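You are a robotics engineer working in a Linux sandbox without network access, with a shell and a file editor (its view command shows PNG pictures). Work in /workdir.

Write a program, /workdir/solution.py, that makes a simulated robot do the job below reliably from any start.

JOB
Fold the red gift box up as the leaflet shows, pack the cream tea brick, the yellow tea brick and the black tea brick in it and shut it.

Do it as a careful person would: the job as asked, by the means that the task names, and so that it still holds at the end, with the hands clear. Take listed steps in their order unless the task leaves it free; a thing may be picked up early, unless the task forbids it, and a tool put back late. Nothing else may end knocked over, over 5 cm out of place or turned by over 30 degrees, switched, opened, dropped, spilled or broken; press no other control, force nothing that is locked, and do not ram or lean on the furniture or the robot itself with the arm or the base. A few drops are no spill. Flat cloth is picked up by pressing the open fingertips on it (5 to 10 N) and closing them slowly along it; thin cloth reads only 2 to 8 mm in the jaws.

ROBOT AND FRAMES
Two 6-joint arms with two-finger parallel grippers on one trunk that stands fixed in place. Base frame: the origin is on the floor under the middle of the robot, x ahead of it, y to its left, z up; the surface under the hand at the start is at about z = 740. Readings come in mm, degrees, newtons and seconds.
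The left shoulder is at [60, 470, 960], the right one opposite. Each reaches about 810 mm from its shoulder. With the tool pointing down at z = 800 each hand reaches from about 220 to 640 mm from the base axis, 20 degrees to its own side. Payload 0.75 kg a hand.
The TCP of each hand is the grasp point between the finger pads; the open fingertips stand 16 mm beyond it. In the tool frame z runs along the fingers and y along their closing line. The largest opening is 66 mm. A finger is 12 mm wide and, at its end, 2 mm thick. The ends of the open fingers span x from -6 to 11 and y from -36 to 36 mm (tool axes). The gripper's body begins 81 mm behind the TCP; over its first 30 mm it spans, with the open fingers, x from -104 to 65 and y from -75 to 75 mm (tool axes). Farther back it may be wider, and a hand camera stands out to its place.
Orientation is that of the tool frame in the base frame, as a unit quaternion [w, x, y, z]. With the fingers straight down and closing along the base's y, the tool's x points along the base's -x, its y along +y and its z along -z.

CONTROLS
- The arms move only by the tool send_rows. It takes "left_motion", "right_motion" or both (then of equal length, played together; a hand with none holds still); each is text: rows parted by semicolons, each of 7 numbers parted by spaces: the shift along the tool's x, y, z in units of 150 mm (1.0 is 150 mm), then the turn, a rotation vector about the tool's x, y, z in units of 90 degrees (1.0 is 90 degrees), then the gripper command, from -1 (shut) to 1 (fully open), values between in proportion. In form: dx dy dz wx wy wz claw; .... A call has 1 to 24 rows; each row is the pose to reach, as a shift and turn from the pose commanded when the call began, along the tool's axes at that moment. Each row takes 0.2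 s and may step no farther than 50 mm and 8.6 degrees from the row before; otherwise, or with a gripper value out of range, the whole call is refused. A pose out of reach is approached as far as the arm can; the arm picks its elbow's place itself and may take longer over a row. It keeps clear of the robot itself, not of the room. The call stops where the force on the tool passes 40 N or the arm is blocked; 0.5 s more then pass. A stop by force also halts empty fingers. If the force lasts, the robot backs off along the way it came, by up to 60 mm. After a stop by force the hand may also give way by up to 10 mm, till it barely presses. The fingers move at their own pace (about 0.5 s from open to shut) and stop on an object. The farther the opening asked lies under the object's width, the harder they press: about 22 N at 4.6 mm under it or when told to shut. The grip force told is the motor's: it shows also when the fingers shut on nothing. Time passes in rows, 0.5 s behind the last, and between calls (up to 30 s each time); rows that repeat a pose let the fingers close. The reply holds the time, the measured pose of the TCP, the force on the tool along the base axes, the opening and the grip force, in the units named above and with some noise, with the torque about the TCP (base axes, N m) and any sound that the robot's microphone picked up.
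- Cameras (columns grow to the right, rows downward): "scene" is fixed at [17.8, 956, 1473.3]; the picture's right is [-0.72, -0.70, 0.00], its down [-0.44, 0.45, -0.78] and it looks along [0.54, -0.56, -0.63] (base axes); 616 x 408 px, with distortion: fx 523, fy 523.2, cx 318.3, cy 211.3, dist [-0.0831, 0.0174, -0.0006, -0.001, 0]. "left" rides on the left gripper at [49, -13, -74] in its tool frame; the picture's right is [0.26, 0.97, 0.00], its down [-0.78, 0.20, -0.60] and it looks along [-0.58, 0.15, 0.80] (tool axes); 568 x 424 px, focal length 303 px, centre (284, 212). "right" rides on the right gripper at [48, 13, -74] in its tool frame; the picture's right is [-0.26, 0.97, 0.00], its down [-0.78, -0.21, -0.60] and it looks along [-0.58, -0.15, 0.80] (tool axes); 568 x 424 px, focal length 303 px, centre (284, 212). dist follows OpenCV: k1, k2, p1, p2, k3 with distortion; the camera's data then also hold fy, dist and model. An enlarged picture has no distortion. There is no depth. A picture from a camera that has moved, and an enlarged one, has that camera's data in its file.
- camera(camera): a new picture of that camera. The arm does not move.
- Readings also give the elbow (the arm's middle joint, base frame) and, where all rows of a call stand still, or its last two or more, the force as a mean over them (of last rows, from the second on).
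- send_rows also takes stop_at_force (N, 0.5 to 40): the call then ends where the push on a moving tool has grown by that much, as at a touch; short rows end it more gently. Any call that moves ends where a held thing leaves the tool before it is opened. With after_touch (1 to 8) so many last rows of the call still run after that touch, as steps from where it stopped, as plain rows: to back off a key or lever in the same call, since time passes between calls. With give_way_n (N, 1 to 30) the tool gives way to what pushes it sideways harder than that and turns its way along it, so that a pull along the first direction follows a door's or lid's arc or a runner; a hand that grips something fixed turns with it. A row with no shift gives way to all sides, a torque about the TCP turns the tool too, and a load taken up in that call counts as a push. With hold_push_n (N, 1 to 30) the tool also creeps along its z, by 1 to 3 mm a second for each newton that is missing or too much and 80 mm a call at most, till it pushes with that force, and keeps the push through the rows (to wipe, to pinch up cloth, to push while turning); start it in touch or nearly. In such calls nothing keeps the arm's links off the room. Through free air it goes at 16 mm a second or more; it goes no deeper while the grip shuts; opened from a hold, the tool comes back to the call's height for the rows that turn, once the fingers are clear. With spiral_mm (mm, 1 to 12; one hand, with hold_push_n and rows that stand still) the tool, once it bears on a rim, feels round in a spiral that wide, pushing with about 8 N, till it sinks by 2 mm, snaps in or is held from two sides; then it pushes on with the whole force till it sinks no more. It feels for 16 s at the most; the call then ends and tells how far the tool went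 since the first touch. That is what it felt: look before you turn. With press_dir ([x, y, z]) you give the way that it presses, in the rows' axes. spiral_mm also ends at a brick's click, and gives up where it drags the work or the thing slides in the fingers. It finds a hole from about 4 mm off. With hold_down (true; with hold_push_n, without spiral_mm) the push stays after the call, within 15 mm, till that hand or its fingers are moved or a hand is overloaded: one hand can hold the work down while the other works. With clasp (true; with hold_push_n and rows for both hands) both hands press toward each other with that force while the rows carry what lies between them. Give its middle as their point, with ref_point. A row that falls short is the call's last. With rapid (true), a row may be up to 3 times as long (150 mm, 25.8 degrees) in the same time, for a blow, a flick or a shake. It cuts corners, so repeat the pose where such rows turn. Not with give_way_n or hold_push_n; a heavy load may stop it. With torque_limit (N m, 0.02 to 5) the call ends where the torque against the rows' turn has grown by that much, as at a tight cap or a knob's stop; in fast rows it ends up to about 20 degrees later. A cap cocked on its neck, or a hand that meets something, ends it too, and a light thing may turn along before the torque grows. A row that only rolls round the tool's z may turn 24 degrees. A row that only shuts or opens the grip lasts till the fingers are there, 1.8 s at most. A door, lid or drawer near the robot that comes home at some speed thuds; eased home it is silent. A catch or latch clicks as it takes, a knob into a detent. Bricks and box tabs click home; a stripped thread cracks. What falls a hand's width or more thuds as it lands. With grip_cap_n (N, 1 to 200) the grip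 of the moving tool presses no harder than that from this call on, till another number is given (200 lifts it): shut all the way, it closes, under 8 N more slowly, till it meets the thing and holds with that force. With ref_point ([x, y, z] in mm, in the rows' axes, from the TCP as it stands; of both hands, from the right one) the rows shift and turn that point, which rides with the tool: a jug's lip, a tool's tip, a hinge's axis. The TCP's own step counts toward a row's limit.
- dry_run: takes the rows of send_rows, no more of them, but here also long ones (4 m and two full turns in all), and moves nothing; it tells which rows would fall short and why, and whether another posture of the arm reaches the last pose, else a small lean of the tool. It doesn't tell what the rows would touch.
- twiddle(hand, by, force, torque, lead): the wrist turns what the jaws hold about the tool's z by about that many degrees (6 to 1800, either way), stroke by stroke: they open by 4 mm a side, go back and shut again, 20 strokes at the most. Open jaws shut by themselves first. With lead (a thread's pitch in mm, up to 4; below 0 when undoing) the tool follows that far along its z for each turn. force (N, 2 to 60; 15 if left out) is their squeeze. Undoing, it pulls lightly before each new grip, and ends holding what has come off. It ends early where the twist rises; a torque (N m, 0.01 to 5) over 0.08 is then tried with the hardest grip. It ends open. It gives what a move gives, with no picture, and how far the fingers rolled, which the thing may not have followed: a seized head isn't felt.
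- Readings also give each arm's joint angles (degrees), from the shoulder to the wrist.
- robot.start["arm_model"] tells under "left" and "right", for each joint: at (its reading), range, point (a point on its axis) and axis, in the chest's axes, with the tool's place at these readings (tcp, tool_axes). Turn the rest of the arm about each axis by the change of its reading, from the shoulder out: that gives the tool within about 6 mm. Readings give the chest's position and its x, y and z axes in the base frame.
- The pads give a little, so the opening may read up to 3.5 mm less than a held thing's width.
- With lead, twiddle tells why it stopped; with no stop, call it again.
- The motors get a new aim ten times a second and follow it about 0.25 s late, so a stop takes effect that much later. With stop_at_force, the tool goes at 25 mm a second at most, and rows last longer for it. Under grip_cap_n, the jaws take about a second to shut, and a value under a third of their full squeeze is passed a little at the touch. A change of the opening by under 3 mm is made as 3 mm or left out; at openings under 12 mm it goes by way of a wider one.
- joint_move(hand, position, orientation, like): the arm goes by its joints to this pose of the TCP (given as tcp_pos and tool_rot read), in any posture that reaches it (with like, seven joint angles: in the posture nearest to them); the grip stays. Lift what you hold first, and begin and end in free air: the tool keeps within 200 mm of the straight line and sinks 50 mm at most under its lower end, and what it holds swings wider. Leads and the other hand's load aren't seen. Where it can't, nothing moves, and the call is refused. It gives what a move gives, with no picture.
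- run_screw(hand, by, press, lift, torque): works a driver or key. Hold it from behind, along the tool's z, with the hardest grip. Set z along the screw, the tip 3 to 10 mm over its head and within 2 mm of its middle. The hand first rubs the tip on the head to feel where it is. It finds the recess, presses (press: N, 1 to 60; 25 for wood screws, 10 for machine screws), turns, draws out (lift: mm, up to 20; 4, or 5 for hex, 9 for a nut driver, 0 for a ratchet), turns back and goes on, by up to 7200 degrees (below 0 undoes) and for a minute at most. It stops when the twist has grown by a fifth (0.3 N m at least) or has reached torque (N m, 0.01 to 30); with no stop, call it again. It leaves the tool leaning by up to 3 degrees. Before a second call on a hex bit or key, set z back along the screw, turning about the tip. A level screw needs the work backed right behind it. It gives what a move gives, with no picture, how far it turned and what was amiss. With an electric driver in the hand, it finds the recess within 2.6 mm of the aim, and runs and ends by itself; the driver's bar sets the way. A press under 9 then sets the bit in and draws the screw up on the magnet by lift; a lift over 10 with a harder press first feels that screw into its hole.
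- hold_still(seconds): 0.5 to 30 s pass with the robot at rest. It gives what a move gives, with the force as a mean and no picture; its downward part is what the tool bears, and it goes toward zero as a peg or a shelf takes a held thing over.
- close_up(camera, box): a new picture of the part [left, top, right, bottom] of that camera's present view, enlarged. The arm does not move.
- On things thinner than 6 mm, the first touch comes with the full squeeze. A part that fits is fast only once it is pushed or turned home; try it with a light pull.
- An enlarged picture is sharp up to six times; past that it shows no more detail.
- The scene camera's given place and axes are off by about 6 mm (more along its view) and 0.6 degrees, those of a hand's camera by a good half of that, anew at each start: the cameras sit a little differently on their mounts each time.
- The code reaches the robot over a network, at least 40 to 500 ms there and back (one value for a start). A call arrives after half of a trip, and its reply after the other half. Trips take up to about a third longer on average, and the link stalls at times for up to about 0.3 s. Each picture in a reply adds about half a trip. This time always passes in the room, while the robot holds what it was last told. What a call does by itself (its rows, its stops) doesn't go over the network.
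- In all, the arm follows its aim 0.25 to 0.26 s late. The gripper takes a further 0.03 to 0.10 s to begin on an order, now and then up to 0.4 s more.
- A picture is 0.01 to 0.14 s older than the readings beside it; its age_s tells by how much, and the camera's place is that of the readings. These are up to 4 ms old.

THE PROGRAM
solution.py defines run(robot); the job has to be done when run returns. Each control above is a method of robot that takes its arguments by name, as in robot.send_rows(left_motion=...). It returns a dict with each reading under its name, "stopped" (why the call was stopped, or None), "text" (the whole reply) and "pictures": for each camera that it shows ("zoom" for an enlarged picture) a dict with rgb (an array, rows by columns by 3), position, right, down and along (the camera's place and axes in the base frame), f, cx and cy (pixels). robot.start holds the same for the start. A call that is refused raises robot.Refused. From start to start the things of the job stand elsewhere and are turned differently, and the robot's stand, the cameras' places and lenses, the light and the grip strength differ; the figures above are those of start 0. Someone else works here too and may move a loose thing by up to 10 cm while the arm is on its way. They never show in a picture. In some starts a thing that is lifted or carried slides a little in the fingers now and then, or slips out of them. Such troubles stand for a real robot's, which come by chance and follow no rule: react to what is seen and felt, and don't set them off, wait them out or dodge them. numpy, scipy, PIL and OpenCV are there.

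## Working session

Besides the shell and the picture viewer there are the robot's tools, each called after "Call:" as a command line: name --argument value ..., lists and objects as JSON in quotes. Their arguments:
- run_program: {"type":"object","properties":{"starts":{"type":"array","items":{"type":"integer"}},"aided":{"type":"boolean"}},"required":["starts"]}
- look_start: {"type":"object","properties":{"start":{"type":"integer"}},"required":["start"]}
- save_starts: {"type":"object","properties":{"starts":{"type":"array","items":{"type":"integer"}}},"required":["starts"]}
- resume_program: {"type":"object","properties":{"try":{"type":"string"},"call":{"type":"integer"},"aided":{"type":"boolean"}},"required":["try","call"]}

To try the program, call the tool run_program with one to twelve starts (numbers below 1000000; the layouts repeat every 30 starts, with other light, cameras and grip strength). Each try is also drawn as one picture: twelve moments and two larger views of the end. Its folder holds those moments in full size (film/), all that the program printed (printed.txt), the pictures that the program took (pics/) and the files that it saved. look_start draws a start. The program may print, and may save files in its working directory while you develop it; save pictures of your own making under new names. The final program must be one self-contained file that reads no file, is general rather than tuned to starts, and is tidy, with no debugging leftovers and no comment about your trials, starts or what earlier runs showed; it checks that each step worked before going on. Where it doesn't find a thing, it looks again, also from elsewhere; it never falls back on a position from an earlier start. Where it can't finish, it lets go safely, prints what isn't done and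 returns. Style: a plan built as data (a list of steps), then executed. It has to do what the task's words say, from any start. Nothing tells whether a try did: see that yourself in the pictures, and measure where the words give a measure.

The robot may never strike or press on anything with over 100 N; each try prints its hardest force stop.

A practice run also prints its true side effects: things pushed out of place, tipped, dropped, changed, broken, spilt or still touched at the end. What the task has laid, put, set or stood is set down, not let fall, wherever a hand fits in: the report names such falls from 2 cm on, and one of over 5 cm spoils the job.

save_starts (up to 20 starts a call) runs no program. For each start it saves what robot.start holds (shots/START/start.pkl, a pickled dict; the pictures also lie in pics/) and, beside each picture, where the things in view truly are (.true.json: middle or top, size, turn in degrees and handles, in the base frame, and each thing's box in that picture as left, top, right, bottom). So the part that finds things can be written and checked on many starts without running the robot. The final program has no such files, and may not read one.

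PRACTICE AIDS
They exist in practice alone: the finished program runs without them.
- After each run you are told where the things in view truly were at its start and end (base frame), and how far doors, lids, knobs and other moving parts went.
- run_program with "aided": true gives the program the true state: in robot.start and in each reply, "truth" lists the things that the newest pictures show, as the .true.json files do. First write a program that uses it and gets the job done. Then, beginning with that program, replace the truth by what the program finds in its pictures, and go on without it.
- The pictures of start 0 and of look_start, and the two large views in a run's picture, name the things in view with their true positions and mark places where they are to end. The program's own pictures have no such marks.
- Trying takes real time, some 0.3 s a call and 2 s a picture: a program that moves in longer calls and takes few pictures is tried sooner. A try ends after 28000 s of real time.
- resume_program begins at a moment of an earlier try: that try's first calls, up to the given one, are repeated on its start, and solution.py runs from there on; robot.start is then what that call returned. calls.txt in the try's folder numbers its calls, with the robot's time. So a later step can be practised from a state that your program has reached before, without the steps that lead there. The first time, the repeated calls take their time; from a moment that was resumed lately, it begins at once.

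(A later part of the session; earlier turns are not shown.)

View /workdir/runs/080_start4/film.png

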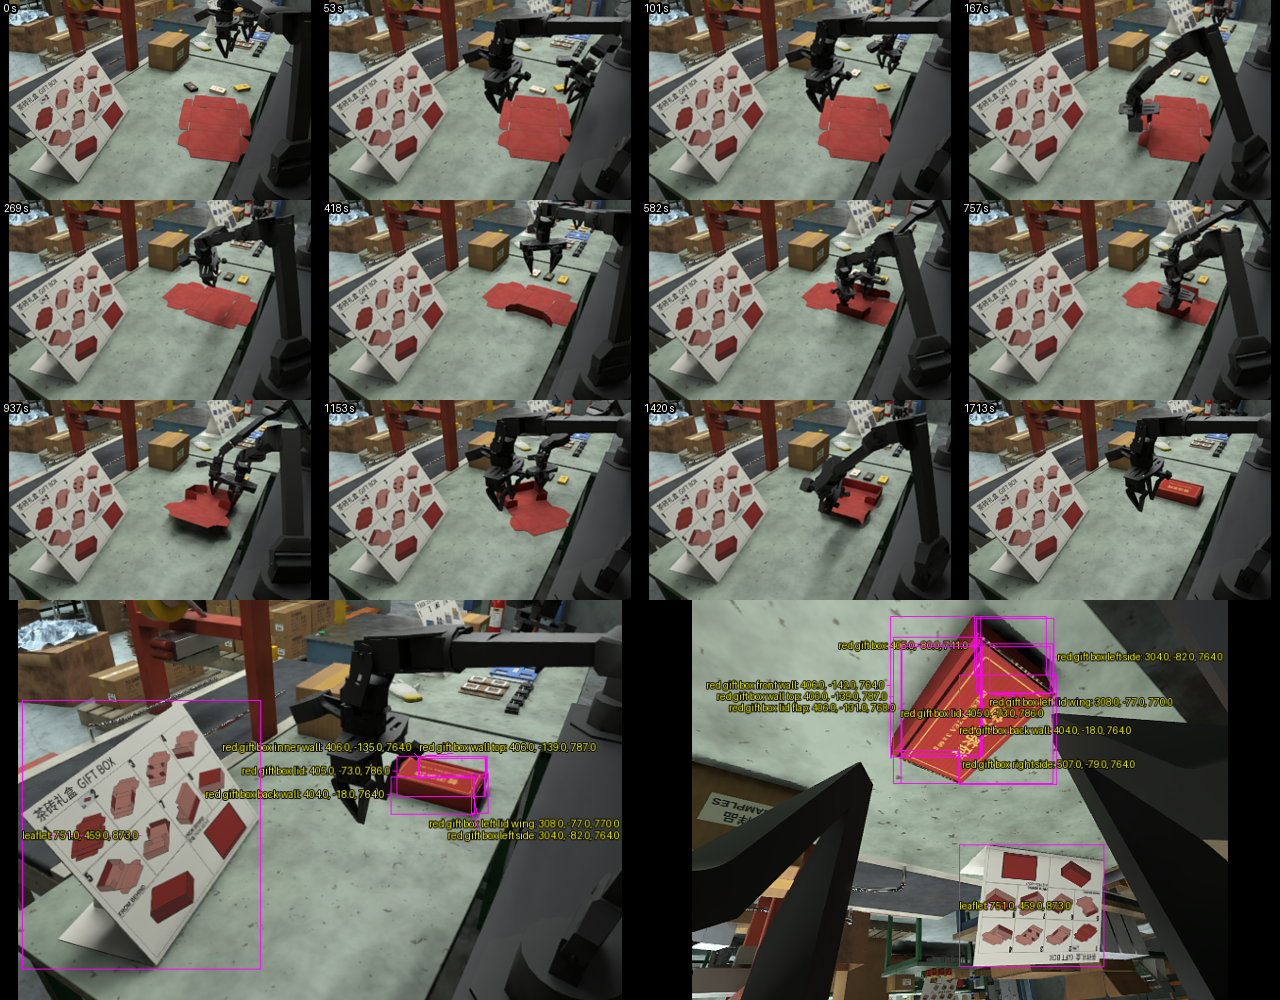

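```bash
cd /workdir && wc -l src/*.py && cat src/a_geom.py src/b_box.py src/c_view.py
```

```text
   107 src/a_geom.py
    85 src/b_box.py
    64 src/c_view.py
   198 src/d_fit.py
    93 src/e_arm.py
   200 src/f_belief.py
   195 src/g_rig.py
   259 src/h_look.py
   282 src/i_moves.py
   476 src/j_folds.py
   113 src/k_plan.py
   126 src/n_dbg.py
  2198 total
"""Folds the red gift box, packs the three tea bricks and shuts the lid.

The arms are soft and read some degrees off, so both are first calibrated on the flat blank, and a hand looks at
the box again just before it touches it. PLAN, at the end of the file, lists the steps; each is checked in pictures.
"""
import re
from collections import namedtuple
from functools import partial
from itertools import product

import cv2
import numpy as np
from scipy import linalg
from scipy.spatial.transform import Rotation

U, V, UP = np.eye(3)


class Trouble(Exception):
    """Something that keeps a step from going on."""


# ---------------------------------------------------------------- rigid poses

def unit(v):
    v = np.asarray(v, float)
    return v / np.linalg.norm(v)


def rot(axis, degrees):
    return cv2.Rodrigues(unit(axis) * np.radians(degrees))[0]


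def spin(axis, degrees):
    """A turn about the x (0), y (1) or z (2) axis."""
    c, s = np.cos(np.radians(degrees)), np.sin(np.radians(degrees))
    i, j = (axis + 1) % 3, (axis + 2) % 3
    R = np.eye(3)
    R[i, i], R[i, j], R[j, i], R[j, j] = c, -s, s, c
    return R


def pose(R=None, p=(0, 0, 0)):
    T = np.eye(4)
    if R is not None:
        T[:3, :3] = R
    T[:3, 3] = p
    return T


def shift(by):
    return pose(None, by)


def inv(T):
    return pose(T[:3, :3].T, -T[:3, :3].T @ T[:3, 3])


def apply(T, points):
    return np.asarray(points, float) @ T[:3, :3].T + T[:3, 3]


def about(point, axis, degrees):
    """The motion that turns about the line through point along axis."""
    R, point = rot(axis, degrees), np.asarray(point, float)
    return pose(R, point - R @ point)


def twist(x):
    """A small motion from a shift (mm) and a rotation vector (degrees)."""
    return pose(cv2.Rodrigues(np.radians(x[3:6]))[0], x[:3])


def untwist(T):
    return np.r_[T[:3, 3], np.degrees(Rotation.from_matrix(T[:3, :3]).as_rotvec())]


def blend(A, B, s):
    turn = Rotation.from_matrix(A[:3, :3].T @ B[:3, :3]).as_rotvec()
    return pose(A[:3, :3] @ Rotation.from_rotvec(s * turn).as_matrix(), (1 - s) * A[:3, 3] + s * B[:3, 3])


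def axes(z, y):
    """Tool axes with the fingers along z that close, as nearly as may be, along y."""
    z = unit(z)
    x = unit(np.cross(y, z))
    return np.column_stack([x, np.cross(z, x), z])


def flat(x, y, yaw, z=0.0):
    return pose(rot(UP, yaw), (x, y, z))


def heading(degrees):
    return rot(UP, degrees) @ U


def bearing(v):
    return float(np.degrees(np.arctan2(v[1], v[0])))


def yaw_of(T):
    return bearing(T[:3, 0])


def wrap(degrees):
    return (degrees + 180.0) % 360.0 - 180.0


# ---------------------------------------------------------------- the box
# Box frame: origin on the table under the floor's middle, U to the right side, V to the lid.

CARD = 3.0
MID = CARD / 2


class Panel:
    """A flat piece of the blank; it turns upward about its crease, which is its outline's last edge."""

    def __init__(self, parent, outline, creases=()):
        self.parent = parent
        self.outline = np.array(outline, float)
        a, b = self.outline[-1], self.outline[0]
        self.pivot = np.r_[(a + b) / 2, MID]
        along = unit(np.r_[b - a, 0])
        out = np.cross(UP, along)
        self.out = out * np.sign(out[:2] @ (self.outline.mean(0) - a))
        self.axis = np.cross(self.out, UP)
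        self.length = float(((self.outline - a) @ self.out[:2]).max())
        self.creases = set(creases) | {len(outline) - 1}

    def edges(self):
        """Each edge's start, its run, its outward normal and whether it is a crease."""
        ring = np.c_[self.outline, np.zeros(len(self.outline))]
        runs = np.roll(ring, -1, 0) - ring
        sense = np.sign(np.cross(ring, runs)[:, 2].sum())
        return [(a, run, sense * unit(np.cross(run, UP)), k in self.creases) for k, (a, run) in enumerate(zip(ring, runs))]


def both_halves(half):
    return half + [(-x, y) for x, y in reversed(half)]


def make_panels():
    panels = {
        "floor": Panel(None, both_halves([(101.5, -61.5), (101.5, 61.5)]), (0, 1, 2)),
        "front": Panel("floor", both_halves([(102.2, -61.5), (102.2, -106.5)]), (1,)),
        "top": Panel("front", both_halves([(98.6, -106.5), (98.5, -113.3)]), (1,)),
        "inner": Panel("top", both_halves([(98.5, -113.3), (95.7, -156.8), (73, -156.8), (71.3, -159.8),
                                           (40.2, -159.8), (38.5, -156.8)])),
        "back": Panel("floor", both_halves([(101, 61.5), (101, 106.5)]), (1,)),
        "lid": Panel("back", both_halves([(97.3, 106.5), (97.3, 219.5)]), (0, 1, 2)),
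        "flap": Panel("lid", both_halves([(91.6, 219.5), (80.5, 255.7)])),
    }
    for name, s in (("right", 1), ("left", -1)):
        def mirrored(points):
            return [(s * x, y) for x, y in points]
        panels[name + " side"] = Panel(
            "floor", mirrored([(101.5, -58.2), (146, -58.2), (146, 58.2), (101.5, 58.2)]), (0, 2))
        panels[name + " front ear"] = Panel(
            name + " side", mirrored([(104.6, -58.2), (104.6, -117.1), (134.4, -117.1), (144.2, -97.2), (144.2, -58.2)]))
        panels[name + " back ear"] = Panel(
            name + " side", mirrored([(104.6, 58.2), (104.6, 110), (134.4, 110), (144.2, 90.2), (144.2, 58.2)]))
        panels[name + " wing"] = Panel(
            "lid", mirrored([(97.3, 112.6), (102.7, 112.8), (112.4, 119), (121.8, 131), (133.6, 152.3),
                             (133.6, 197.5), (97.3, 212.8)]))
    return panels


PANELS = make_panels()
FOLDS = [name for name in PANELS if name != "floor"]
MIDDLE = np.array([0.0, 48.0, 0.0])             # of the whole blank


def panel_poses(angles):
    """For each panel, the motion from its place in the flat blank to its place at these fold angles."""
    poses = {}
    for name, panel in PANELS.items():
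        poses[name] = np.eye(4) if panel.parent is None else \
            poses[panel.parent] @ about(panel.pivot, panel.axis, angles.get(name, 0.0))
    return poses


def outlines(angles):
    """The corners of each panel at these fold angles."""
    poses = panel_poses(angles)
    return [apply(poses[name], np.c_[panel.outline, np.full(len(panel.outline), MID)]) for name, panel in PANELS.items()]


def springs_back_to(angle):
    """Where a crease comes to rest after it was bent this far."""
    return max(0.575 * (angle - 14), 0.0)


# ---------------------------------------------------------------- pictures

RED = 0.3                                       # the least redness of the box's faces


class View:
    """One picture with its lens; `read` is the camera's pose as the robot gives it."""

    def __init__(self, name, picture):
        self.name = name
        self.rgb = np.asarray(picture["rgb"])[..., :3]
        given = np.column_stack([picture["right"], picture["down"], picture["along"]])
        left, _, right = np.linalg.svd(given)
        self.read = pose(left @ right, picture["position"])
        self.f = np.array([picture["f"], picture.get("fy", picture["f"])], float)
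        self.centre = np.array([picture["cx"], picture["cy"]], float) - 0.5
        self.dist = picture.get("dist")
        self.height, self.width = self.rgb.shape[:2]
        self.hidden = np.zeros((self.height, self.width), bool)
        self.smooth = cv2.GaussianBlur(self.rgb.astype(np.float32), (0, 0), 0.8)
        self.redness = (self.smooth[..., 0] - self.smooth[..., 1:].max(2)) / (self.smooth[..., 0] + 8)

    def project(self, points):
        """Pixels of points that are given in the camera's frame."""
        xy = points[..., :2] / np.maximum(points[..., 2:], 1.0)
        if self.dist is not None:
            k1, k2, p1, p2, k3 = self.dist
            x, y = xy[..., 0], xy[..., 1]
            r2 = np.minimum(x * x + y * y, 1.5)
            gain = 1 + r2 * (k1 + r2 * (k2 + r2 * k3))
            xy = np.stack([x * gain + 2 * p1 * x * y + p2 * (r2 + 2 * x * x),
                           y * gain + p1 * (r2 + 2 * y * y) + 2 * p2 * x * y], -1)
        return xy * self.f + self.centre

    def shows(self, pixels, margin=2):
        x, y = pixels[..., 0], pixels[..., 1]
        inside = (x >= margin) & (x < self.width - 1 - margin) & (y >= margin) & (y < self.height - 1 - margin)
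        return inside & ~self.hidden[np.clip(y, 0, self.height - 1).astype(int), np.clip(x, 0, self.width - 1).astype(int)]

    @staticmethod
    def sample(image, pixels):
        return cv2.remap(image, np.float32(pixels), None, cv2.INTER_LINEAR, borderMode=cv2.BORDER_REPLICATE)

    def chart(self, camera, plane, radius, cell):
        """The pixels of a square grid round the origin of a plane, and which of them are in sight."""
        steps = np.arange(-radius, radius + cell / 2, cell)
        grid = np.stack(np.meshgrid(steps, steps, [0.0]), -1)[:, :, 0]
        seen = apply(inv(camera) @ plane, grid)
        pixels = self.project(seen)
        return pixels, self.shows(pixels) & (seen[..., 2] > 30)

    def hide(self, camera, hulls, margin=5):
        """Marks what these convex bodies cover."""
        mask = np.zeros(self.hidden.shape, np.uint8)
        for hull in hulls:
            seen = apply(inv(camera), hull)
            near, far = seen[seen[:, 2] < 8], seen[seen[:, 2] >= 8]
            cuts = [a + (b - a) * (8 - a[2]) / (b[2] - a[2]) for a in near for b in far]
            if len(far):
                pixels = np.clip(self.project(np.vstack([far] + cuts)), -20000, 20000)
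                cv2.fillConvexPoly(mask, cv2.convexHull(np.int32(pixels)), 1)
        self.hidden |= cv2.dilate(mask, np.ones((2 * margin + 1,) * 2, np.uint8)) > 0
```

```bash
cd /workdir && cat src/d_fit.py src/e_arm.py
```

```text
# ---------------------------------------------------------------- the box in pictures

def make_rim(spacing=4.0):
    """Points along the edges of both faces of each panel: place, direction, panel, and whether on a crease."""
    rows = []
    for index, panel in enumerate(PANELS.values()):
        for start, run, _, crease in panel.edges():
            count = int(np.linalg.norm(run) / spacing)
            rows += [(start + run * (k + 0.5) / count + z * UP, unit(run), index, crease) for k in range(count) for z in (0, CARD)]
    return [np.array(column) for column in zip(*rows)]


def make_solids(most=9):
    """The planes that bound each panel, and which of them look red; cut edges do not."""
    solids, red = [], []
    for panel in PANELS.values():
        walls = [(np.r_[normal, -normal @ start], crease) for start, _, normal, crease in panel.edges()
                 if ((panel.outline - start[:2]) @ normal[:2]).max() < 0.01]
        walls += [((0, 0, -1, 0), True)] + [((0, 0, 1, -CARD), True)] * (most - len(walls) - 1)
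        solids.append([plane for plane, _ in walls])
        red.append([is_red for _, is_red in walls])
    return np.array(solids, float), np.array(red)


RIM, RIM_ALONG, RIM_OWNER, RIM_CREASE = make_rim()
RIM_SLIT = ~RIM_CREASE & (np.abs(np.abs(RIM[:, 0]) - 103) < 3) & (np.abs(RIM_ALONG[:, 1]) > 0.99)      # too dark to see from afar
SOLIDS, SOLID_RED = make_solids()
Match = namedtuple("Match", "index normal target found broad offset")


def place_points(poses, points, owners):
    stack = np.array(list(poses.values()))[owners]
    return np.einsum("nij,nj->ni", stack[:, :3, :3], points) + stack[:, :3, 3]


def cast(poses, eye, rays):
    """For rays from the eye: after how many of their lengths they meet the box, which panel, and whether it is red."""
    depth, owner, red = np.full(len(rays), np.inf), np.full(len(rays), -1), np.zeros(len(rays), bool)
    for index, (planes, T) in enumerate(zip(SOLIDS, poses.values())):
        planes = planes @ inv(T)
        rate = planes[:, :3] @ rays.T + 1e-12
        reach = -(planes @ np.r_[eye, 1])[:, None] / rate
        entries = np.where(rate < 0, reach, -np.inf)
        enter = entries.max(0)
        hit = (enter > 0) & (enter < np.minimum(np.where(rate > 0, reach, np.inf).min(0), depth))
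        depth[hit], owner[hit], red[hit] = enter[hit], index, SOLID_RED[index][entries[:, hit].argmax(0)]
    return depth, owner, red


def red_borders(view, camera, angles):
    """The rim points at which a camera (in the box frame) should see red end.

    For each: its index, its pixel, the way out of the red and whether there is a broad strip on both sides of it.
    """
    poses, eye, back = panel_poses(angles), camera[:3, 3], inv(camera)
    placed = place_points(poses, RIM, RIM_OWNER)
    seen = apply(back, placed)
    index = np.flatnonzero((seen[:, 2] > 30) & view.shows(view.project(seen)))
    placed, seen, owner = placed[index], seen[index], RIM_OWNER[index]
    turns, sight = np.array(list(poses.values()))[owner, :3, :3], placed - eye
    along = np.einsum("nij,nj->ni", turns, RIM_ALONG[index])
    across = np.cross(along, sight)
    across *= 0.8 * seen[:, 2:] / view.f[0] / (np.linalg.norm(across, axis=1, keepdims=True) + 1e-9)
    depth, hit, red = (a.reshape(4, -1) for a in cast(poses, eye, np.vstack([sight + k * across for k in (1, -1, 4.5, -4.5)])))
    broad, depth, hit, red = (red[:2] == red[2:]).all(0), depth[:2], hit[:2], red[:2]
    far_face = np.sum(turns[:, :, 2] * sight, 1) * (RIM[index, 2] - MID) > 0
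    keep = (red[0] != red[1]) & (hit == owner).any(0) & (depth.min(0) > 0.97)
    keep &= ~(far_face & ~RIM_CREASE[index] & (red & (hit == owner)).any(0))
    pixels = view.project(seen)
    normal = (view.project(apply(back, placed + along)) - pixels)[:, ::-1] * [1, -1]
    outward = view.project(apply(back, placed + across * np.where(red[1], 1, -1)[:, None])) - pixels
    normal *= np.sign(np.sum(normal * outward, 1, keepdims=True)) / (np.linalg.norm(normal, axis=1, keepdims=True) + 1e-9)
    return index[keep], pixels[keep], normal[keep], broad[keep]


def match_rim(view, camera, angles, reach):
    """Finds the red's end within reach (pixels) of where it should be."""
    index, pixels, normal, broad = red_borders(view, camera, angles)
    if len(index) == 0:
        return Match(index, normal, pixels, broad, broad, np.zeros(0))
    steps = np.arange(-reach - 1.5, reach + 1.51, 0.5)
    line = pixels[:, None] + steps[:, None] * normal[:, None]
    redness, colour = view.sample(view.redness, line), view.sample(view.smooth, line)
    fall = (redness[:, :-6] - redness[:, 6:]) * (redness[:, :-6] > RED) * view.shows(line[:, 3:-3])
    slope = np.linalg.norm(colour[:, 2:-4] - colour[:, 4:-2], axis=2)
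    steps, rows = steps[3:-3], np.arange(len(index))
    peak = (slope >= np.roll(slope, 1, 1)) & (slope > np.roll(slope, -1, 1)) & (fall > 0.1)
    peak[:, [0, -1]] = False
    best = np.argmax(peak * fall * np.exp(-0.5 * (steps / reach) ** 2), 1)
    low, mid, high = (slope[rows, best + k] for k in (-1, 0, 1))
    offset = steps[best] + 0.25 * (low - high) / np.minimum(low - 2 * mid + high, -1e-6)
    return Match(index, normal, pixels + offset[:, None] * normal, peak[rows, best], broad, offset)


def search_box(view, camera, angles, near, radius, cell=5):
    """The two poses round a point of the table at which the box's outline covers the red of a picture best."""
    pixels, shown = view.chart(camera, shift(near), radius + 300, cell)
    votes = np.float32(np.where(view.sample(view.redness, pixels) > RED, 1, -1) * shown)
    eye, rings, found = camera[:3, 3] - near, outlines(angles), []
    for yaw in range(0, 360, 5):
        shape = np.zeros((600 // cell + 1,) * 2, np.uint8)
        for ring in rings:
            ring = apply(flat(0, 0, yaw), ring)
            shadow = eye + (ring - eye) * eye[2] / np.maximum(eye[2] - ring[:, 2:], 30)
            cv2.fillPoly(shape, [np.int32((shadow[:, :2] + 300) / cell * 16)], 1, shift=4)
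        _, score, _, corner = cv2.minMaxLoc(cv2.matchTemplate(votes, np.float32(shape), cv2.TM_CCORR))
        found.append((score, *(near[:2] + np.multiply(corner, cell) - radius), yaw))
    first = max(found)
    second = max(other for other in found if abs(wrap(other[3] - first[3])) > 40)
    return [flat(*best[1:], near[2]) for best in (first, second)]


# ---------------------------------------------------------------- the bricks in pictures

BRICK = np.array([44.0, 76.0, 18.0])
PRINT_FIT = 0.65
PRINT_STROKES = [(2.5, -10, -21, 10, -21), (2.5, -4.3, -23.5, -4.3, -18.5), (2.5, 4.3, -23.5, 4.3, -18.5),
                 (2.5, 0, -18.5, -10, -12), (2.5, 0, -18.5, 10, -12), (2.3, -7, -10.3, 7, -10.3), (2.5, 0, -14, 0, -3),
                 (2.3, -4.5, -7.3, -8.5, -3.8), (2.3, 4.5, -7.3, 8.5, -3.8)]


def make_print(fine=8, radius=44):
    """The ink on a brick's top (a frame, the sign for tea, two lines of words) and the top's area; `fine` pixels to the mm."""
    ink = np.zeros((2 * radius * fine + 1,) * 2, np.float32)

    def pixel(x, y):
        return round((x + radius) * fine), round((y + radius) * fine)

    cv2.rectangle(ink, pixel(-18.5, -34.5), pixel(18.5, 34.5), 1.0, fine)
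    for width, *ends in PRINT_STROKES:
        cv2.line(ink, pixel(*ends[:2]), pixel(*ends[2:]), 1.0, round(width * fine))
    cv2.rectangle(ink, pixel(-12, 7.5), pixel(12, 14), 0.42, -1)
    cv2.rectangle(ink, pixel(-8.3, 18), pixel(8.3, 24.5), 0.38, -1)
    face = cv2.rectangle(np.zeros_like(ink), pixel(-21, -37), pixel(21, 37), 1.0, -1)
    ink = cv2.GaussianBlur(ink, (0, 0), fine)
    return (ink - ink[face > 0].mean()) * face, face


PRINT, PRINT_AREA = make_print()
FACE = np.stack(np.meshgrid(np.arange(-20.0, 21), np.arange(-36.0, 37), [0.0]), -1)[:, :, 0]
FACE_INK = View.sample(PRINT, 8 * (FACE[..., :2] + 44))


def turned(pattern, yaw):
    """A pattern of the print, turned and brought to 1 pixel to the mm."""
    turn = spin(2, -yaw)[:2, :2] * 8
    return cv2.warpAffine(pattern, np.c_[turn, 8 * 44 - turn @ [44, 44]], (89, 89), flags=cv2.INTER_LINEAR | cv2.WARP_INVERSE_MAP)


def print_fit(ink, shown, place):
    """How closely the ink on a brick's top at this place (x, y, yaw) follows the print; 1 is best."""
    pixels = apply(flat(*place), FACE)[..., :2]
    seen = View.sample(shown, pixels) > 0.99
    if seen.mean() < 0.4:
        return 0.0
    found, wanted = (values[seen] - values[seen].mean() for values in (View.sample(ink, pixels), FACE_INK))
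    return float(found @ wanted / (np.linalg.norm(found) * np.linalg.norm(wanted) + 1e-9) * seen.mean() ** 0.3)


def likely_places(ink, count=5):
    """The places (x, y, yaw) of a map of ink that are most like the print."""
    fits, yaws = -np.inf, 0
    for half in range(0, 180, 5):
        area = turned(PRINT_AREA, half)
        total, squares = (cv2.matchTemplate(values, area, cv2.TM_CCORR) for values in (ink, ink * ink))
        spread = np.sqrt(np.maximum(squares - total ** 2 / area.sum(), 0) + 3)
        for yaw in (half, half + 180):
            fit = cv2.matchTemplate(ink, turned(PRINT, yaw), cv2.TM_CCORR) / spread
            fits, yaws = np.maximum(fit, fits), np.where(fit > fits, yaw, yaws)
    for _ in range(count):
        x, y = cv2.minMaxLoc(fits)[3]
        cv2.circle(fits, (x, y), 25, -1e9, -1)
        yield np.array([x + 44, y + 44, yaws[y, x]])


def spot_bricks(view, camera, plane, radius):
    """The pose of each colour's brick, for those that lie on a plane within a radius of its origin."""
    pixels, shown = view.chart(camera, plane @ shift(BRICK[2] * UP), radius + 44, 1.0)
    colour, shown = view.sample(view.smooth, pixels), np.float32(shown)
    light = cv2.GaussianBlur(np.log(colour[..., 1] + 12), (0, 0), 0.6)
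    disc, hits, found = cv2.getStructuringElement(cv2.MORPH_ELLIPSE, (9, 9)), [], {}
    steps = np.vstack([np.zeros(3), np.diag([0.5, 0.5, 1]), -np.diag([0.5, 0.5, 1])])
    for kind, names in ((cv2.MORPH_BLACKHAT, ("cream", "yellow")), (cv2.MORPH_TOPHAT, ("black", "black"))):
        ink = cv2.GaussianBlur(np.sqrt(cv2.morphologyEx(light, kind, disc) + 0.02), (0, 0), 0.9)
        for place in likely_places((ink - cv2.blur(ink, (41, 41))) * shown):
            for _ in range(8):
                place = max(place + steps, key=partial(print_fit, ink, shown))
            fit, face = print_fit(ink, shown, place), apply(flat(*place), FACE)[..., :2]
            if fit > PRINT_FIT:
                red, _, blue = np.percentile(View.sample(colour, face)[View.sample(shown, face) > 0.99], 70, 0)
                hits.append((fit, names[int(blue < 0.5 * red)], *(place - [radius + 44, radius + 44, 0])))
    for _, name, *place in sorted(hits, reverse=True):
        T = plane @ flat(*place)
        if all(np.linalg.norm((T - better)[:2, 3]) > 40 for better in found.values()):
            found.setdefault(name, T)
    return found


# ---------------------------------------------------------------- the arms

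HANDS = ("left", "right")
OTHER = {"left": "right", "right": "left"}
SIGN = {"left": -1, "right": 1}                 # along the box's U
FULL_OPENING = 66.0
JOINTS = [0, 1, 3, 4, 5, 6]
UPPER_ARM, FOREARM, HAND = np.array([59.55, 0, 300.0]), 300.0, 199.7
TOOL_AT_ZERO = np.array([[0.0, 0, 1], [0, 1, 0], [-1, 0, 0]])
TIP = np.array([3.2, 0.0, 16.0])                # the middle between the fingertips, in the tool frame


def from_reading(position, quaternion):
    w, x, y, z = quaternion
    return pose(Rotation.from_quat([x, y, z, w]).as_matrix(), position)


def camera_mount(hand):
    side = 1 if hand == "left" else -1
    return pose(spin(2, -90 - 14.88 * side) @ spin(0, 36.6) @ spin(2, 180), (48.55, -12.9 * side, -74.8))


def finger_hull(side, opening):
    """The corners of one finger in the tool frame."""
    rings = [(16, -1.7, 8.1, 0, 2), (-39, -21, 19.5, 5, 26), (-56, -28, 27, 7, 27), (-81, -22, 22, 9, 30)]
    return np.array([(x, side * (opening / 2 + y), z) for z, x0, x1, y0, y1 in rings for x in (x0, x1) for y in (y0, y1)])


def block(xs, ys, zs):
    return np.array([(x, y, z) for x in xs for y in ys for z in zs], float)


HAND_BLOCKS = [block((-36, 36), (-75, 75), (-112, -81)), block((34, 65), (-28, 28), (-92, -62)),
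               block((-135, -75), (-25, 25), (-150, -92)), block((-80, 30), (-32, 32), (-215, -110))]


class Chain:
    """The six joints of one arm."""

    def __init__(self, hand, start):
        model = start["arm_model"][hand]
        self.mirror = -1 if hand == "left" else 1
        self.shoulder = np.add(start["chest position"], model["point"][1])
        self.range = np.array(model["range"])[JOINTS]

    def forward(self, q):
        """The tool's pose, and a point on each joint's axis with its direction."""
        m = self.mirror
        R1 = spin(2, m * q[0])
        R3 = R1 @ spin(1, q[1] + q[2] - 90)
        R4 = R3 @ spin(0, m * q[3])
        R5 = R4 @ spin(1, q[4])
        elbow = self.shoulder + R1 @ spin(1, q[1]) @ UPPER_ARM
        wrist = elbow + FOREARM * R3[:, 0]
        return (pose(R5 @ spin(0, m * q[5]) @ TOOL_AT_ZERO, wrist + HAND * R5[:, 0]),
                np.array([self.shoulder, self.shoulder, elbow, wrist, wrist, wrist]),
                np.array([m * UP, R1[:, 1], R1[:, 1], m * R3[:, 0], R4[:, 1], m * R5[:, 0]]))

    def inverse(self, T):
        """The joint angles for a pose, elbow up and wrist bent down, and their least distance from a limit."""
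        m, upper = self.mirror, np.linalg.norm(UPPER_ARM)
        wrist = T[:3, 3] - HAND * T[:3, 2] - self.shoulder
        far = np.linalg.norm(wrist)
        excess = max(far - upper - FOREARM, 0)
        bend = np.arccos(np.clip((far ** 2 - upper ** 2 - FOREARM ** 2) / (2 * upper * FOREARM), -1, 1))
        lean = np.arctan2(np.hypot(*wrist[:2]), wrist[2]) - np.arctan2(FOREARM * np.sin(bend), upper + FOREARM * np.cos(bend))
        crank = np.arctan2(UPPER_ARM[0], UPPER_ARM[2])
        q = np.degrees([m * np.arctan2(wrist[1], wrist[0]), lean - crank, bend + crank, 0, 0, 0])
        W = (spin(2, m * q[0]) @ spin(1, q[1] + q[2] - 90)).T @ T[:3, :3] @ TOOL_AT_ZERO.T
        q[3:] = np.degrees([m * np.arctan2(W[1, 0], -W[2, 0]), np.arccos(np.clip(W[0, 0], -1, 1)), m * np.arctan2(W[0, 1], W[0, 2])])
        room = min((q - self.range[:, 0]).min(), (self.range[:, 1] - q).min(), np.degrees(bend) - 10 - excess, q[4] - 8)
        return q, float(room)

    def load(self, q):
        """The torque (N m) of the arm's weight on each joint."""
        T, points, directions = self.forward(q)
        torque = np.zeros(6)
        for middle, weight, joints in (((points[1] + points[2]) / 2, 8.8, 2), ((points[2] + points[3]) / 2, 8.8, 4),
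                                       ((points[3] + T[:3, 3]) / 2 - 12 * T[:3, 0], 9.8, 6)):
            lever = middle - points[:joints]
            torque[:joints] += weight * (lever[:, 0] * directions[:joints, 1] - lever[:, 1] * directions[:joints, 0]) / 1000
        return torque

    def hulls(self, q, opening):
        """Convex parts that enclose the arm; the first two are the fingers."""
        T, points, directions = self.forward(q)
        parts = [apply(T, part) for part in [finger_hull(1, opening), finger_hull(-1, opening)] + HAND_BLOCKS]
        for a, b in ((points[1], points[2]), (points[2], points[3])):
            link = pose(axes(b - a, directions[1]), a)
            parts.append(apply(link, block((-45, 45), (-50, 50), (-40, np.linalg.norm(b - a) + 30))))
        return parts
```

```bash
cd /workdir && cat src/f_belief.py src/g_rig.py
```

```text
# ---------------------------------------------------------------- what is known

TABLE = 740.0


def carries(fold, name):
    return name is not None and (name == fold or carries(fold, PANELS[name].parent))


CARRIES = np.array([[carries(fold, name) for fold in FOLDS] for name in PANELS], float)


def turn_effect(point, axis):
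    """What one degree about an axis does to all points, as a shift at the origin and a turn."""
    turn = np.radians(axis)
    return np.r_[np.cross(point, turn), turn]


def pose_effects(T):
    return np.column_stack([np.r_[a, 0, 0, 0] for a in T[:3, :3].T] + [turn_effect(T[:3, 3], a) for a in T[:3, :3].T])


class Belief:
    """A Kalman filter over the errors of arms and cameras, the box's pose and its fold angles."""

    GIVING = [1, 2, 4]

    def __init__(self, chains):
        spreads = {"scene": [6, 6, 10, 0.6, 0.6, 0.6], "table": [3], "box": [0] * 6, "folds": [0] * len(FOLDS)}
        for hand in HANDS:
            spreads[hand + " joints"] = [2, 1, 1, 3, 3, 3]
            spreads[hand + " give"] = [0.04, 0.06, 0.2]
            spreads[hand + " mount"] = [2.5, 2.5, 3.5, 0.35, 0.35, 0.35]
        ends = np.cumsum([len(s) for s in spreads.values()])
        self.at = {name: np.arange(end - len(s), end) for (name, s), end in zip(spreads.items(), ends)}
        self.prior = np.concatenate(list(spreads.values()))
        self.chains = chains
        self.forget()

    def forget(self):
        self.x, self.P = np.zeros(len(self.prior)), np.diag(self.prior ** 2.0)
        self.x[self.at["table"]] = TABLE
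        self.surveyed = self.angles             # the fold angles at the last full look

    @property
    def state(self):
        return self.x.copy(), self.P.copy()

    @state.setter
    def state(self, state):
        self.x, self.P = (part.copy() for part in state)

    @property
    def table(self):
        return float(self.x[self.at["table"]][0])

    @property
    def box(self):
        x, y, yaw, lift, roll, pitch = self.x[self.at["box"]]
        return flat(x, y, yaw, self.table + lift) @ pose(spin(0, roll) @ spin(1, pitch))

    @property
    def angles(self):
        return dict(zip(FOLDS, self.x[self.at["folds"]]))

    def loosen(self, part, spread):
        self.P[self.at[part], self.at[part]] += np.square(spread)

    def reset(self, index, value, spread):
        self.x[index] = value
        self.P[index, :] = self.P[:, index] = 0
        self.P[index, index] = np.square(spread)

    def set_box(self, T, mm, degrees):
        self.reset(self.at["box"], [T[0, 3], T[1, 3], yaw_of(T), 0, 0, 0], [mm, mm, degrees, 0.05, 0.02, 0.02])

    def nudge_box(self, by):
        """The box has been slid by this much along its own axes."""
        self.x[self.at["box"][:2]] += (self.box[:3, :3] @ by)[:2]

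    def expect(self, angles, spread):
        for fold, angle in angles.items():
            self.reset(self.at["folds"][FOLDS.index(fold)], angle, spread)

    def joint_error(self, hand, q):
        error = self.x[self.at[hand + " joints"]].copy()
        error[self.GIVING] += self.x[self.at[hand + " give"]] * self.extra_load(hand, q)
        return error

    def extra_load(self, hand, q):
        return self.chains[hand].load(q)[self.GIVING] - [9, 4, 0]

    def tool(self, hand, q):
        """Where the tool truly is when its joints read q."""
        return self.chains[hand].forward(q + self.joint_error(hand, q))[0]

    def camera(self, view):
        """The true pose of a picture's camera, and how each unknown moves it."""
        effects = np.zeros((6, len(self.x)))
        if view.name == "scene":
            T = view.read @ twist(self.x[self.at["scene"]])
            effects[:, self.at["scene"]] = pose_effects(T)
            return T, effects
        hand, chain = view.name, self.chains[view.name]
        q = chain.inverse(view.read @ inv(camera_mount(hand)))[0]
        tool, points, directions = chain.forward(q + self.joint_error(hand, q))
        T = tool @ camera_mount(hand) @ twist(self.x[self.at[hand + " mount"]])
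        joints = np.column_stack([turn_effect(p, d) for p, d in zip(points, directions)])
        effects[:, self.at[hand + " joints"]] = joints
        effects[:, self.at[hand + " give"]] = joints[:, self.GIVING] * self.extra_load(hand, q)
        effects[:, self.at[hand + " mount"]] = pose_effects(T)
        return T, effects

    @staticmethod
    def levers(view, camera, points, normal):
        """Pixels of points, and how far a shift and a turn of them moves each along its normal in the picture."""
        seen = apply(inv(camera), points)
        pull = normal * view.f / seen[:, 2:]
        pull = np.c_[pull, -np.sum(pull * seen[:, :2], 1) / seen[:, 2]] @ camera[:3, :3].T
        return view.project(seen), np.c_[pull, np.cross(points, pull)]

    def rim_misses(self, view, wobble, match):
        """How far (pixels) matched rim points lie off their targets, and the slopes of that."""
        index, normal, target = match[:3]
        points, owners = RIM[index], RIM_OWNER[index]
        camera, effects = self.camera(view)
        camera, box, poses = camera @ twist(wobble), self.box, panel_poses(self.angles)
        pixels, levers = self.levers(view, camera, apply(box, place_points(poses, points, owners)), normal)
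        effects = -effects
        effects[2, self.at["table"]] = 1
        effects[:, self.at["box"]] = pose_effects(flat(*box[:2, 3], 0, box[2, 3]))[:, [0, 1, 5, 2, 3, 4]]
        effects[:, self.at["box"][4:]] = pose_effects(box)[:, 3:5]
        creases = [(box @ poses[fold], PANELS[fold]) for fold in FOLDS]
        effects[:, self.at["folds"]] = np.column_stack([turn_effect(apply(T, p.pivot), T[:3, :3] @ p.axis) for T, p in creases])
        slopes = levers @ effects
        slopes[:, self.at["folds"]] *= CARRIES[owners]
        return np.sum((pixels - target) * normal, 1), slopes, -levers @ pose_effects(camera)

    def see_box(self, views, reaches):
        """Takes in pictures of the box; returns how many rim points are where the model puts them, and out of how many."""
        n, mean = len(self.x), self.x.copy()
        wobble = np.tile([0.4, 0.4, 0.4, 0.08, 0.08, 0.08], len(views))
        prior = linalg.block_diag(self.P, np.diag(wobble ** 2))
        values, vectors = np.linalg.eigh(prior)
        root = vectors * np.sqrt(np.maximum(values, 0))
        z, matches = np.zeros(len(prior)), []
        for reach in reaches:
            for turn in range(3):
                change = root @ z
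                self.x, wobbles = mean + change[:n], change[n:].reshape(-1, 6)
                if turn == 0:
                    matches = [match_rim(view, inv(self.box) @ self.camera(view)[0] @ twist(w), self.angles, reach)
                               for view, w in zip(views, wobbles)]
                H, g, misses = np.eye(len(z)), z.copy(), []
                for k, view in enumerate(views):
                    miss, slopes, own = self.rim_misses(view, wobbles[k], matches[k])
                    J = slopes @ root[:n] + own @ root[n + 6 * k:n + 6 * k + 6]
                    width = np.clip(np.linalg.norm(J, axis=1), 0.8, max(reach / 4, 0.8))
                    weight = matches[k].found / (1 + (miss / width) ** 2) ** 2 / (1.5 * width) ** 2
                    H += J.T @ (weight[:, None] * J)
                    g += J.T @ (weight * miss)
                    misses.append(miss)
                z = z - np.linalg.solve(H, g)
        self.x = mean + (root @ z)[:n]
        self.P = root[:n] @ np.linalg.solve(H, root[:n].T)
        met = np.concatenate([(match.found & (np.abs(miss) < 1.5))[match.broad] for match, miss in zip(matches, misses)])
        return met.sum(), len(met)

    def update(self, miss, slopes, noise):
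        gain = np.linalg.solve(slopes @ self.P @ slopes.T + np.diag(np.square(noise)), slopes @ self.P).T
        self.x = self.x - gain @ miss
        self.P = self.P - gain @ slopes @ self.P

    def see_fingers(self, view):
        """Finds how the camera sits on its mount from the outline of the open fingers."""
        index = self.at[view.name + " mount"]
        edges = [((-1.68, 33, 15.9), (-0.349, 0.094, -1), np.arange(3, 45, 2.0)), ((-1.68, 33, 15.9), (1, 0, 0), np.arange(2, 9.0)),
                 ((8.14, 35, 15.9), (0.206, 0.419, -1), np.arange(3, 36, 1.5))]
        rows = np.array([np.array([np.add(a, np.multiply(s, d)), d, (2, 42, -5)]) * [1, side, 1]
                         for side in (1, -1) for a, d, steps in edges for s in steps])
        points, along, core = rows[:, 0], rows[:, 1], rows[:, 2]
        mean, P, brightness = self.x.copy(), self.P.copy(), view.smooth.max(2)
        for reach in (22, 22, 12, 6, 3, 3):
            camera = camera_mount(view.name) @ twist(self.x[index])
            pixels, ahead, middle = (view.project(apply(inv(camera), p)) for p in (points, points + along, core))
            normal = (ahead - pixels)[:, ::-1] * [1, -1]
            normal *= np.sign(np.sum((pixels - middle) * normal, 1, keepdims=True)) / np.linalg.norm(normal, axis=1, keepdims=True)
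            steps = np.arange(-reach - 0.5, reach + 0.51, 0.25)
            profile = view.sample(brightness, pixels[:, None] + steps[:, None] * normal[:, None])
            rise = profile[:, 4:] - profile[:, :-4]
            miss = -steps[2:-2][np.argmax(rise / (profile[:, :-4] + 30) ** 0.3, 1)]
            slopes = np.zeros((len(miss), len(mean)))
            slopes[:, index] = -self.levers(view, camera, points, normal)[1] @ pose_effects(camera)
            noise = np.maximum(reach / 3, 1.5) * (1 + (4 * miss / reach) ** 2) + 100 * (rise.max(1) < 4)
            before = miss + slopes @ (mean - self.x)
            self.x, self.P = mean.copy(), P.copy()
            self.update(before, slopes, noise)
        return float(np.mean(np.abs(miss) < 1))


# ---------------------------------------------------------------- moving

SAG = np.array([0, 0.16, 0.06, 0.6, 0.1, 2.0])              # degrees for each N m of the arm's weight
SOFTNESS = np.array([0.15, 0.2, 0.14, 0.5, 0.2, 2.0])       # degrees for each N m from outside
STICTION = np.array([0.14, 0.45, 0.14, 0.14, 0.22, 0.16])   # degrees by which a joint trails without load
STICTION_LOAD = np.array([0, 0.075, 0.06, 0, 0, 0])
NO_PUSH = np.zeros(3)
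NO_CAP = 200

# A true pose of the tool, the opening there (None leaves it) and the force that the fingertips exert.
Way = namedtuple("Way", "pose opening push", defaults=(None, NO_PUSH))


def placed(T, ways):
    return [Way(T @ way.pose, way.opening, T[:3, :3] @ way.push) for way in ways]


def limited(force, most):
    return force * min(1.0, most / (np.linalg.norm(force) + 1e-9))


def pieces(A, B, mm, degrees):
    step = untwist(inv(A) @ B)
    return int(max(np.linalg.norm(step[:3]) / mm, np.linalg.norm(step[3:]) / degrees)) + 1


class Arm:
    """Turns wanted true poses into aims that allow for the arm's errors, sag and friction."""

    def __init__(self, hand, chain, belief, start):
        self.hand, self.chain, self.belief = hand, chain, belief
        self.note(start)
        self.sent, self.opening = self.q.copy(), FULL_OPENING
        self.aim = None                         # the pose that the robot holds as its command
        self.trend = np.zeros(6)                # which way each joint last moved
        self.pressing = 0.0                     # the force with which it holds the box down

    def note(self, reply):
        hand = self.hand
        self.q = self.chain.inverse(from_reading(reply[hand + "_tcp_pos"], reply[hand + "_tool_rot"]))[0]
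        self.joints = list(reply[hand + "_joint angles"])
        self.width = reply[hand + "_gripper_width"]
        self.force = float(np.linalg.norm(reply[hand + "_wrist_force"]))

    @property
    def tool(self):
        return self.belief.tool(self.hand, self.q)

    @property
    def tip(self):
        return apply(self.tool, TIP)

    @property
    def goal(self):
        return self.belief.tool(self.hand, self.sent)

    def hulls(self):
        return self.chain.hulls(self.q + self.belief.joint_error(self.hand, self.q), self.width)

    def room(self, T):
        """By how many degrees the joints stay inside their ranges at this pose."""
        q, room = self.chain.inverse(T)
        reading = q - self.belief.joint_error(self.hand, q)
        return min(room, self.chain.inverse(self.chain.forward(reading)[0])[1])

    def reading_for(self, T):
        q, room = self.chain.inverse(T)
        if room < -6:
            raise Trouble(f"the {self.hand} hand does not reach {np.round(T[:3, 3])}")
        return q - self.belief.joint_error(self.hand, q)

    def levers(self, q):
        T, points, directions = self.chain.forward(q)
        return np.cross(directions, apply(T, TIP) - points) / 1000

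    def stiffness(self):
        """The force (N) that each mm of lag of the fingertips stands for."""
        J = self.levers(self.q)
        return np.linalg.inv(1000 * J.T @ (np.radians(SOFTNESS)[:, None] * J) + 0.1 * np.eye(3))

    def aim_for(self, q, push):
        """The pose to ask for next so that the joints come to this reading and push with this force."""
        load = self.chain.load(q)
        self.trend, self.sent = np.clip(self.trend + (q - self.sent) / 0.06, -1, 1), q
        friction = self.trend * (STICTION + STICTION_LOAD * np.abs(load))
        return self.chain.forward(q - SAG * load + friction + SOFTNESS * (self.levers(q) @ push))[0]

    def track(self, ways, speed):
        """Rows (reading, opening, push) through these ways, at most `speed` mm apart."""
        start, was, rows = self.goal, self.opening, []
        for way in ways:
            opening = was if way.opening is None else min(way.opening, FULL_OPENING)
            count = pieces(start, way.pose, speed, speed / 3)
            rows += [(self.reading_for(blend(start, way.pose, s)), was + s * (opening - was), way.push)
                     for s in np.arange(1, count + 1) / count]
            start, was = way.pose, opening
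        return rows

    def words(self, rows):
        """The text for rows of (aim, opening), which then count as sent."""
        numbers = [np.r_[untwist(inv(self.aim) @ aim) / ([150] * 3 + [90] * 3), min(2 * opening / FULL_OPENING - 1, 1)]
                   for aim, opening in rows]
        self.aim, self.opening = rows[-1]
        return "; ".join(" ".join(f"{value:.6f}" for value in row) for row in numbers)


class Rig:
    """The robot and what is known about it, the box and the bricks."""

    def __init__(self, robot):
        self.robot = robot
        chains = {hand: Chain(hand, robot.start) for hand in HANDS}
        self.belief = Belief(chains)
        self.arms = {hand: Arm(hand, chains[hand], self.belief, robot.start) for hand in HANDS}
        self.adrift = set(HANDS)                # hands whose command is only known roughly
        self.bricks = {}                        # the pose of each colour's brick as last seen
        self.clicks = 0
        for arm in self.arms.values():
            arm.aim = arm.chain.forward(arm.q)[0]

    def note(self, reply):
        for arm in self.arms.values():
            arm.note(reply)
        self.clicks += sum(line.count("click") for line in reply["text"].splitlines() if line.startswith("heard"))

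    def anchor(self, hand):
        """Rows count from the robot's command, which a stop changes; a move by the joints sets it anew."""
        arm = self.arms[hand]
        arm.sent, arm.trend = arm.q.copy(), np.zeros(6)
        aim = arm.aim_for(arm.sent, NO_PUSH)
        x, y, z, w = Rotation.from_matrix(aim[:3, :3]).as_quat().tolist()
        try:
            reply = self.robot.joint_move(hand=hand, position=aim[:3, 3].tolist(), orientation=[w, x, y, z], like=arm.joints)
            self.note(reply)
            done = not reply["stopped"]
        except self.robot.Refused:
            done = False
        arm.aim = aim if done else arm.chain.forward(arm.q)[0]
        self.adrift = self.adrift - {hand} if done else self.adrift | {hand}

    def play(self, tracks, cap=None):
        """Plays the rows of one or both hands together. A stop for something leaving the fingers does not end them."""
        count = max(len(track) for track in tracks.values())
        tracks = {hand: track + track[-1:] * (count - len(track)) for hand, track in tracks.items()}
        rows, last = [], {hand: self.arms[hand].aim for hand in tracks}
        for k in range(count):
            now = {hand: self.arms[hand].aim_for(track[k][0], track[k][2]) for hand, track in tracks.items()}
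            parts = max(pieces(last[hand], now[hand], 48, 8) for hand in tracks)
            rows += [(k, {hand: blend(last[hand], now[hand], (j + 1) / parts) for hand in tracks}) for j in range(parts)]
            last = now
        for first in range(0, len(rows), 20):
            batch = rows[first:first + 20]
            motions = {hand + "_motion": self.arms[hand].words([(aims[hand], track[k][1]) for k, aims in batch])
                       for hand, track in tracks.items()}
            reply = self.robot.send_rows(**motions, **({} if cap is None else {"grip_cap_n": cap}))
            self.note(reply)
            if reply["stopped"] or "out of reach" in reply["text"]:
                for hand in HANDS:
                    self.anchor(hand)
                slip = re.search(r"stopped in row (\d+).*left the tool", reply["text"])
                if not slip:
                    raise Trouble(reply["stopped"] or "a hand fell short of its pose")
                k = batch[min(int(slip[1]), len(batch) - 1)][0]
                return self.play({hand: track[k:] for hand, track in tracks.items()})

    def go(self, hand, ways, speed=12.0, cap=None):
        """Moves a hand through ways of the base frame; a hand that holds the box down leans against its push."""
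        tracks, holder = {hand: self.arms[hand].track(ways, speed)}, self.arms[OTHER[hand]]
        if holder.pressing and cap is None:
            tracks[holder.hand] = [(holder.sent, holder.opening, limited(-0.6 * push * [1, 1, 0], 0.35 * holder.pressing)
                                    - holder.pressing * UP) for _, _, push in tracks[hand]]
        self.play(tracks, cap)

    def work(self, hand, ways, **how):
        """The same for ways of the box frame."""
        self.go(hand, placed(self.belief.box, ways), **how)

    def swing(self, hand, goal, opening=None):
        """Goes by the joints to a pose, never lower than the lower end of the way."""
        if hand in self.adrift:
            self.anchor(hand)
        arm = self.arms[hand]
        start, end, rows = arm.sent, arm.reading_for(goal), []
        level = min(apply(arm.goal, TIP)[2], apply(goal, TIP)[2])
        count = int(np.max(np.abs(end - start) / [4.5, 4.5, 4.5, 7, 7, 7.5])) + 2
        for s in np.arange(1, count + 1) / count:
            q = start + (end - start) * (2 * s + 1 - np.cos(np.pi * s)) / 4
            T = self.belief.tool(hand, q)
            raised = shift(max(level - apply(T, TIP)[2], 0) * UP) @ T
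            if raised[2, 3] > T[2, 3] + 1 and arm.room(raised) > 0:
                q = arm.reading_for(raised)
            rows.append((q, arm.opening if opening is None else opening, NO_PUSH))
        self.play({hand: rows})
```

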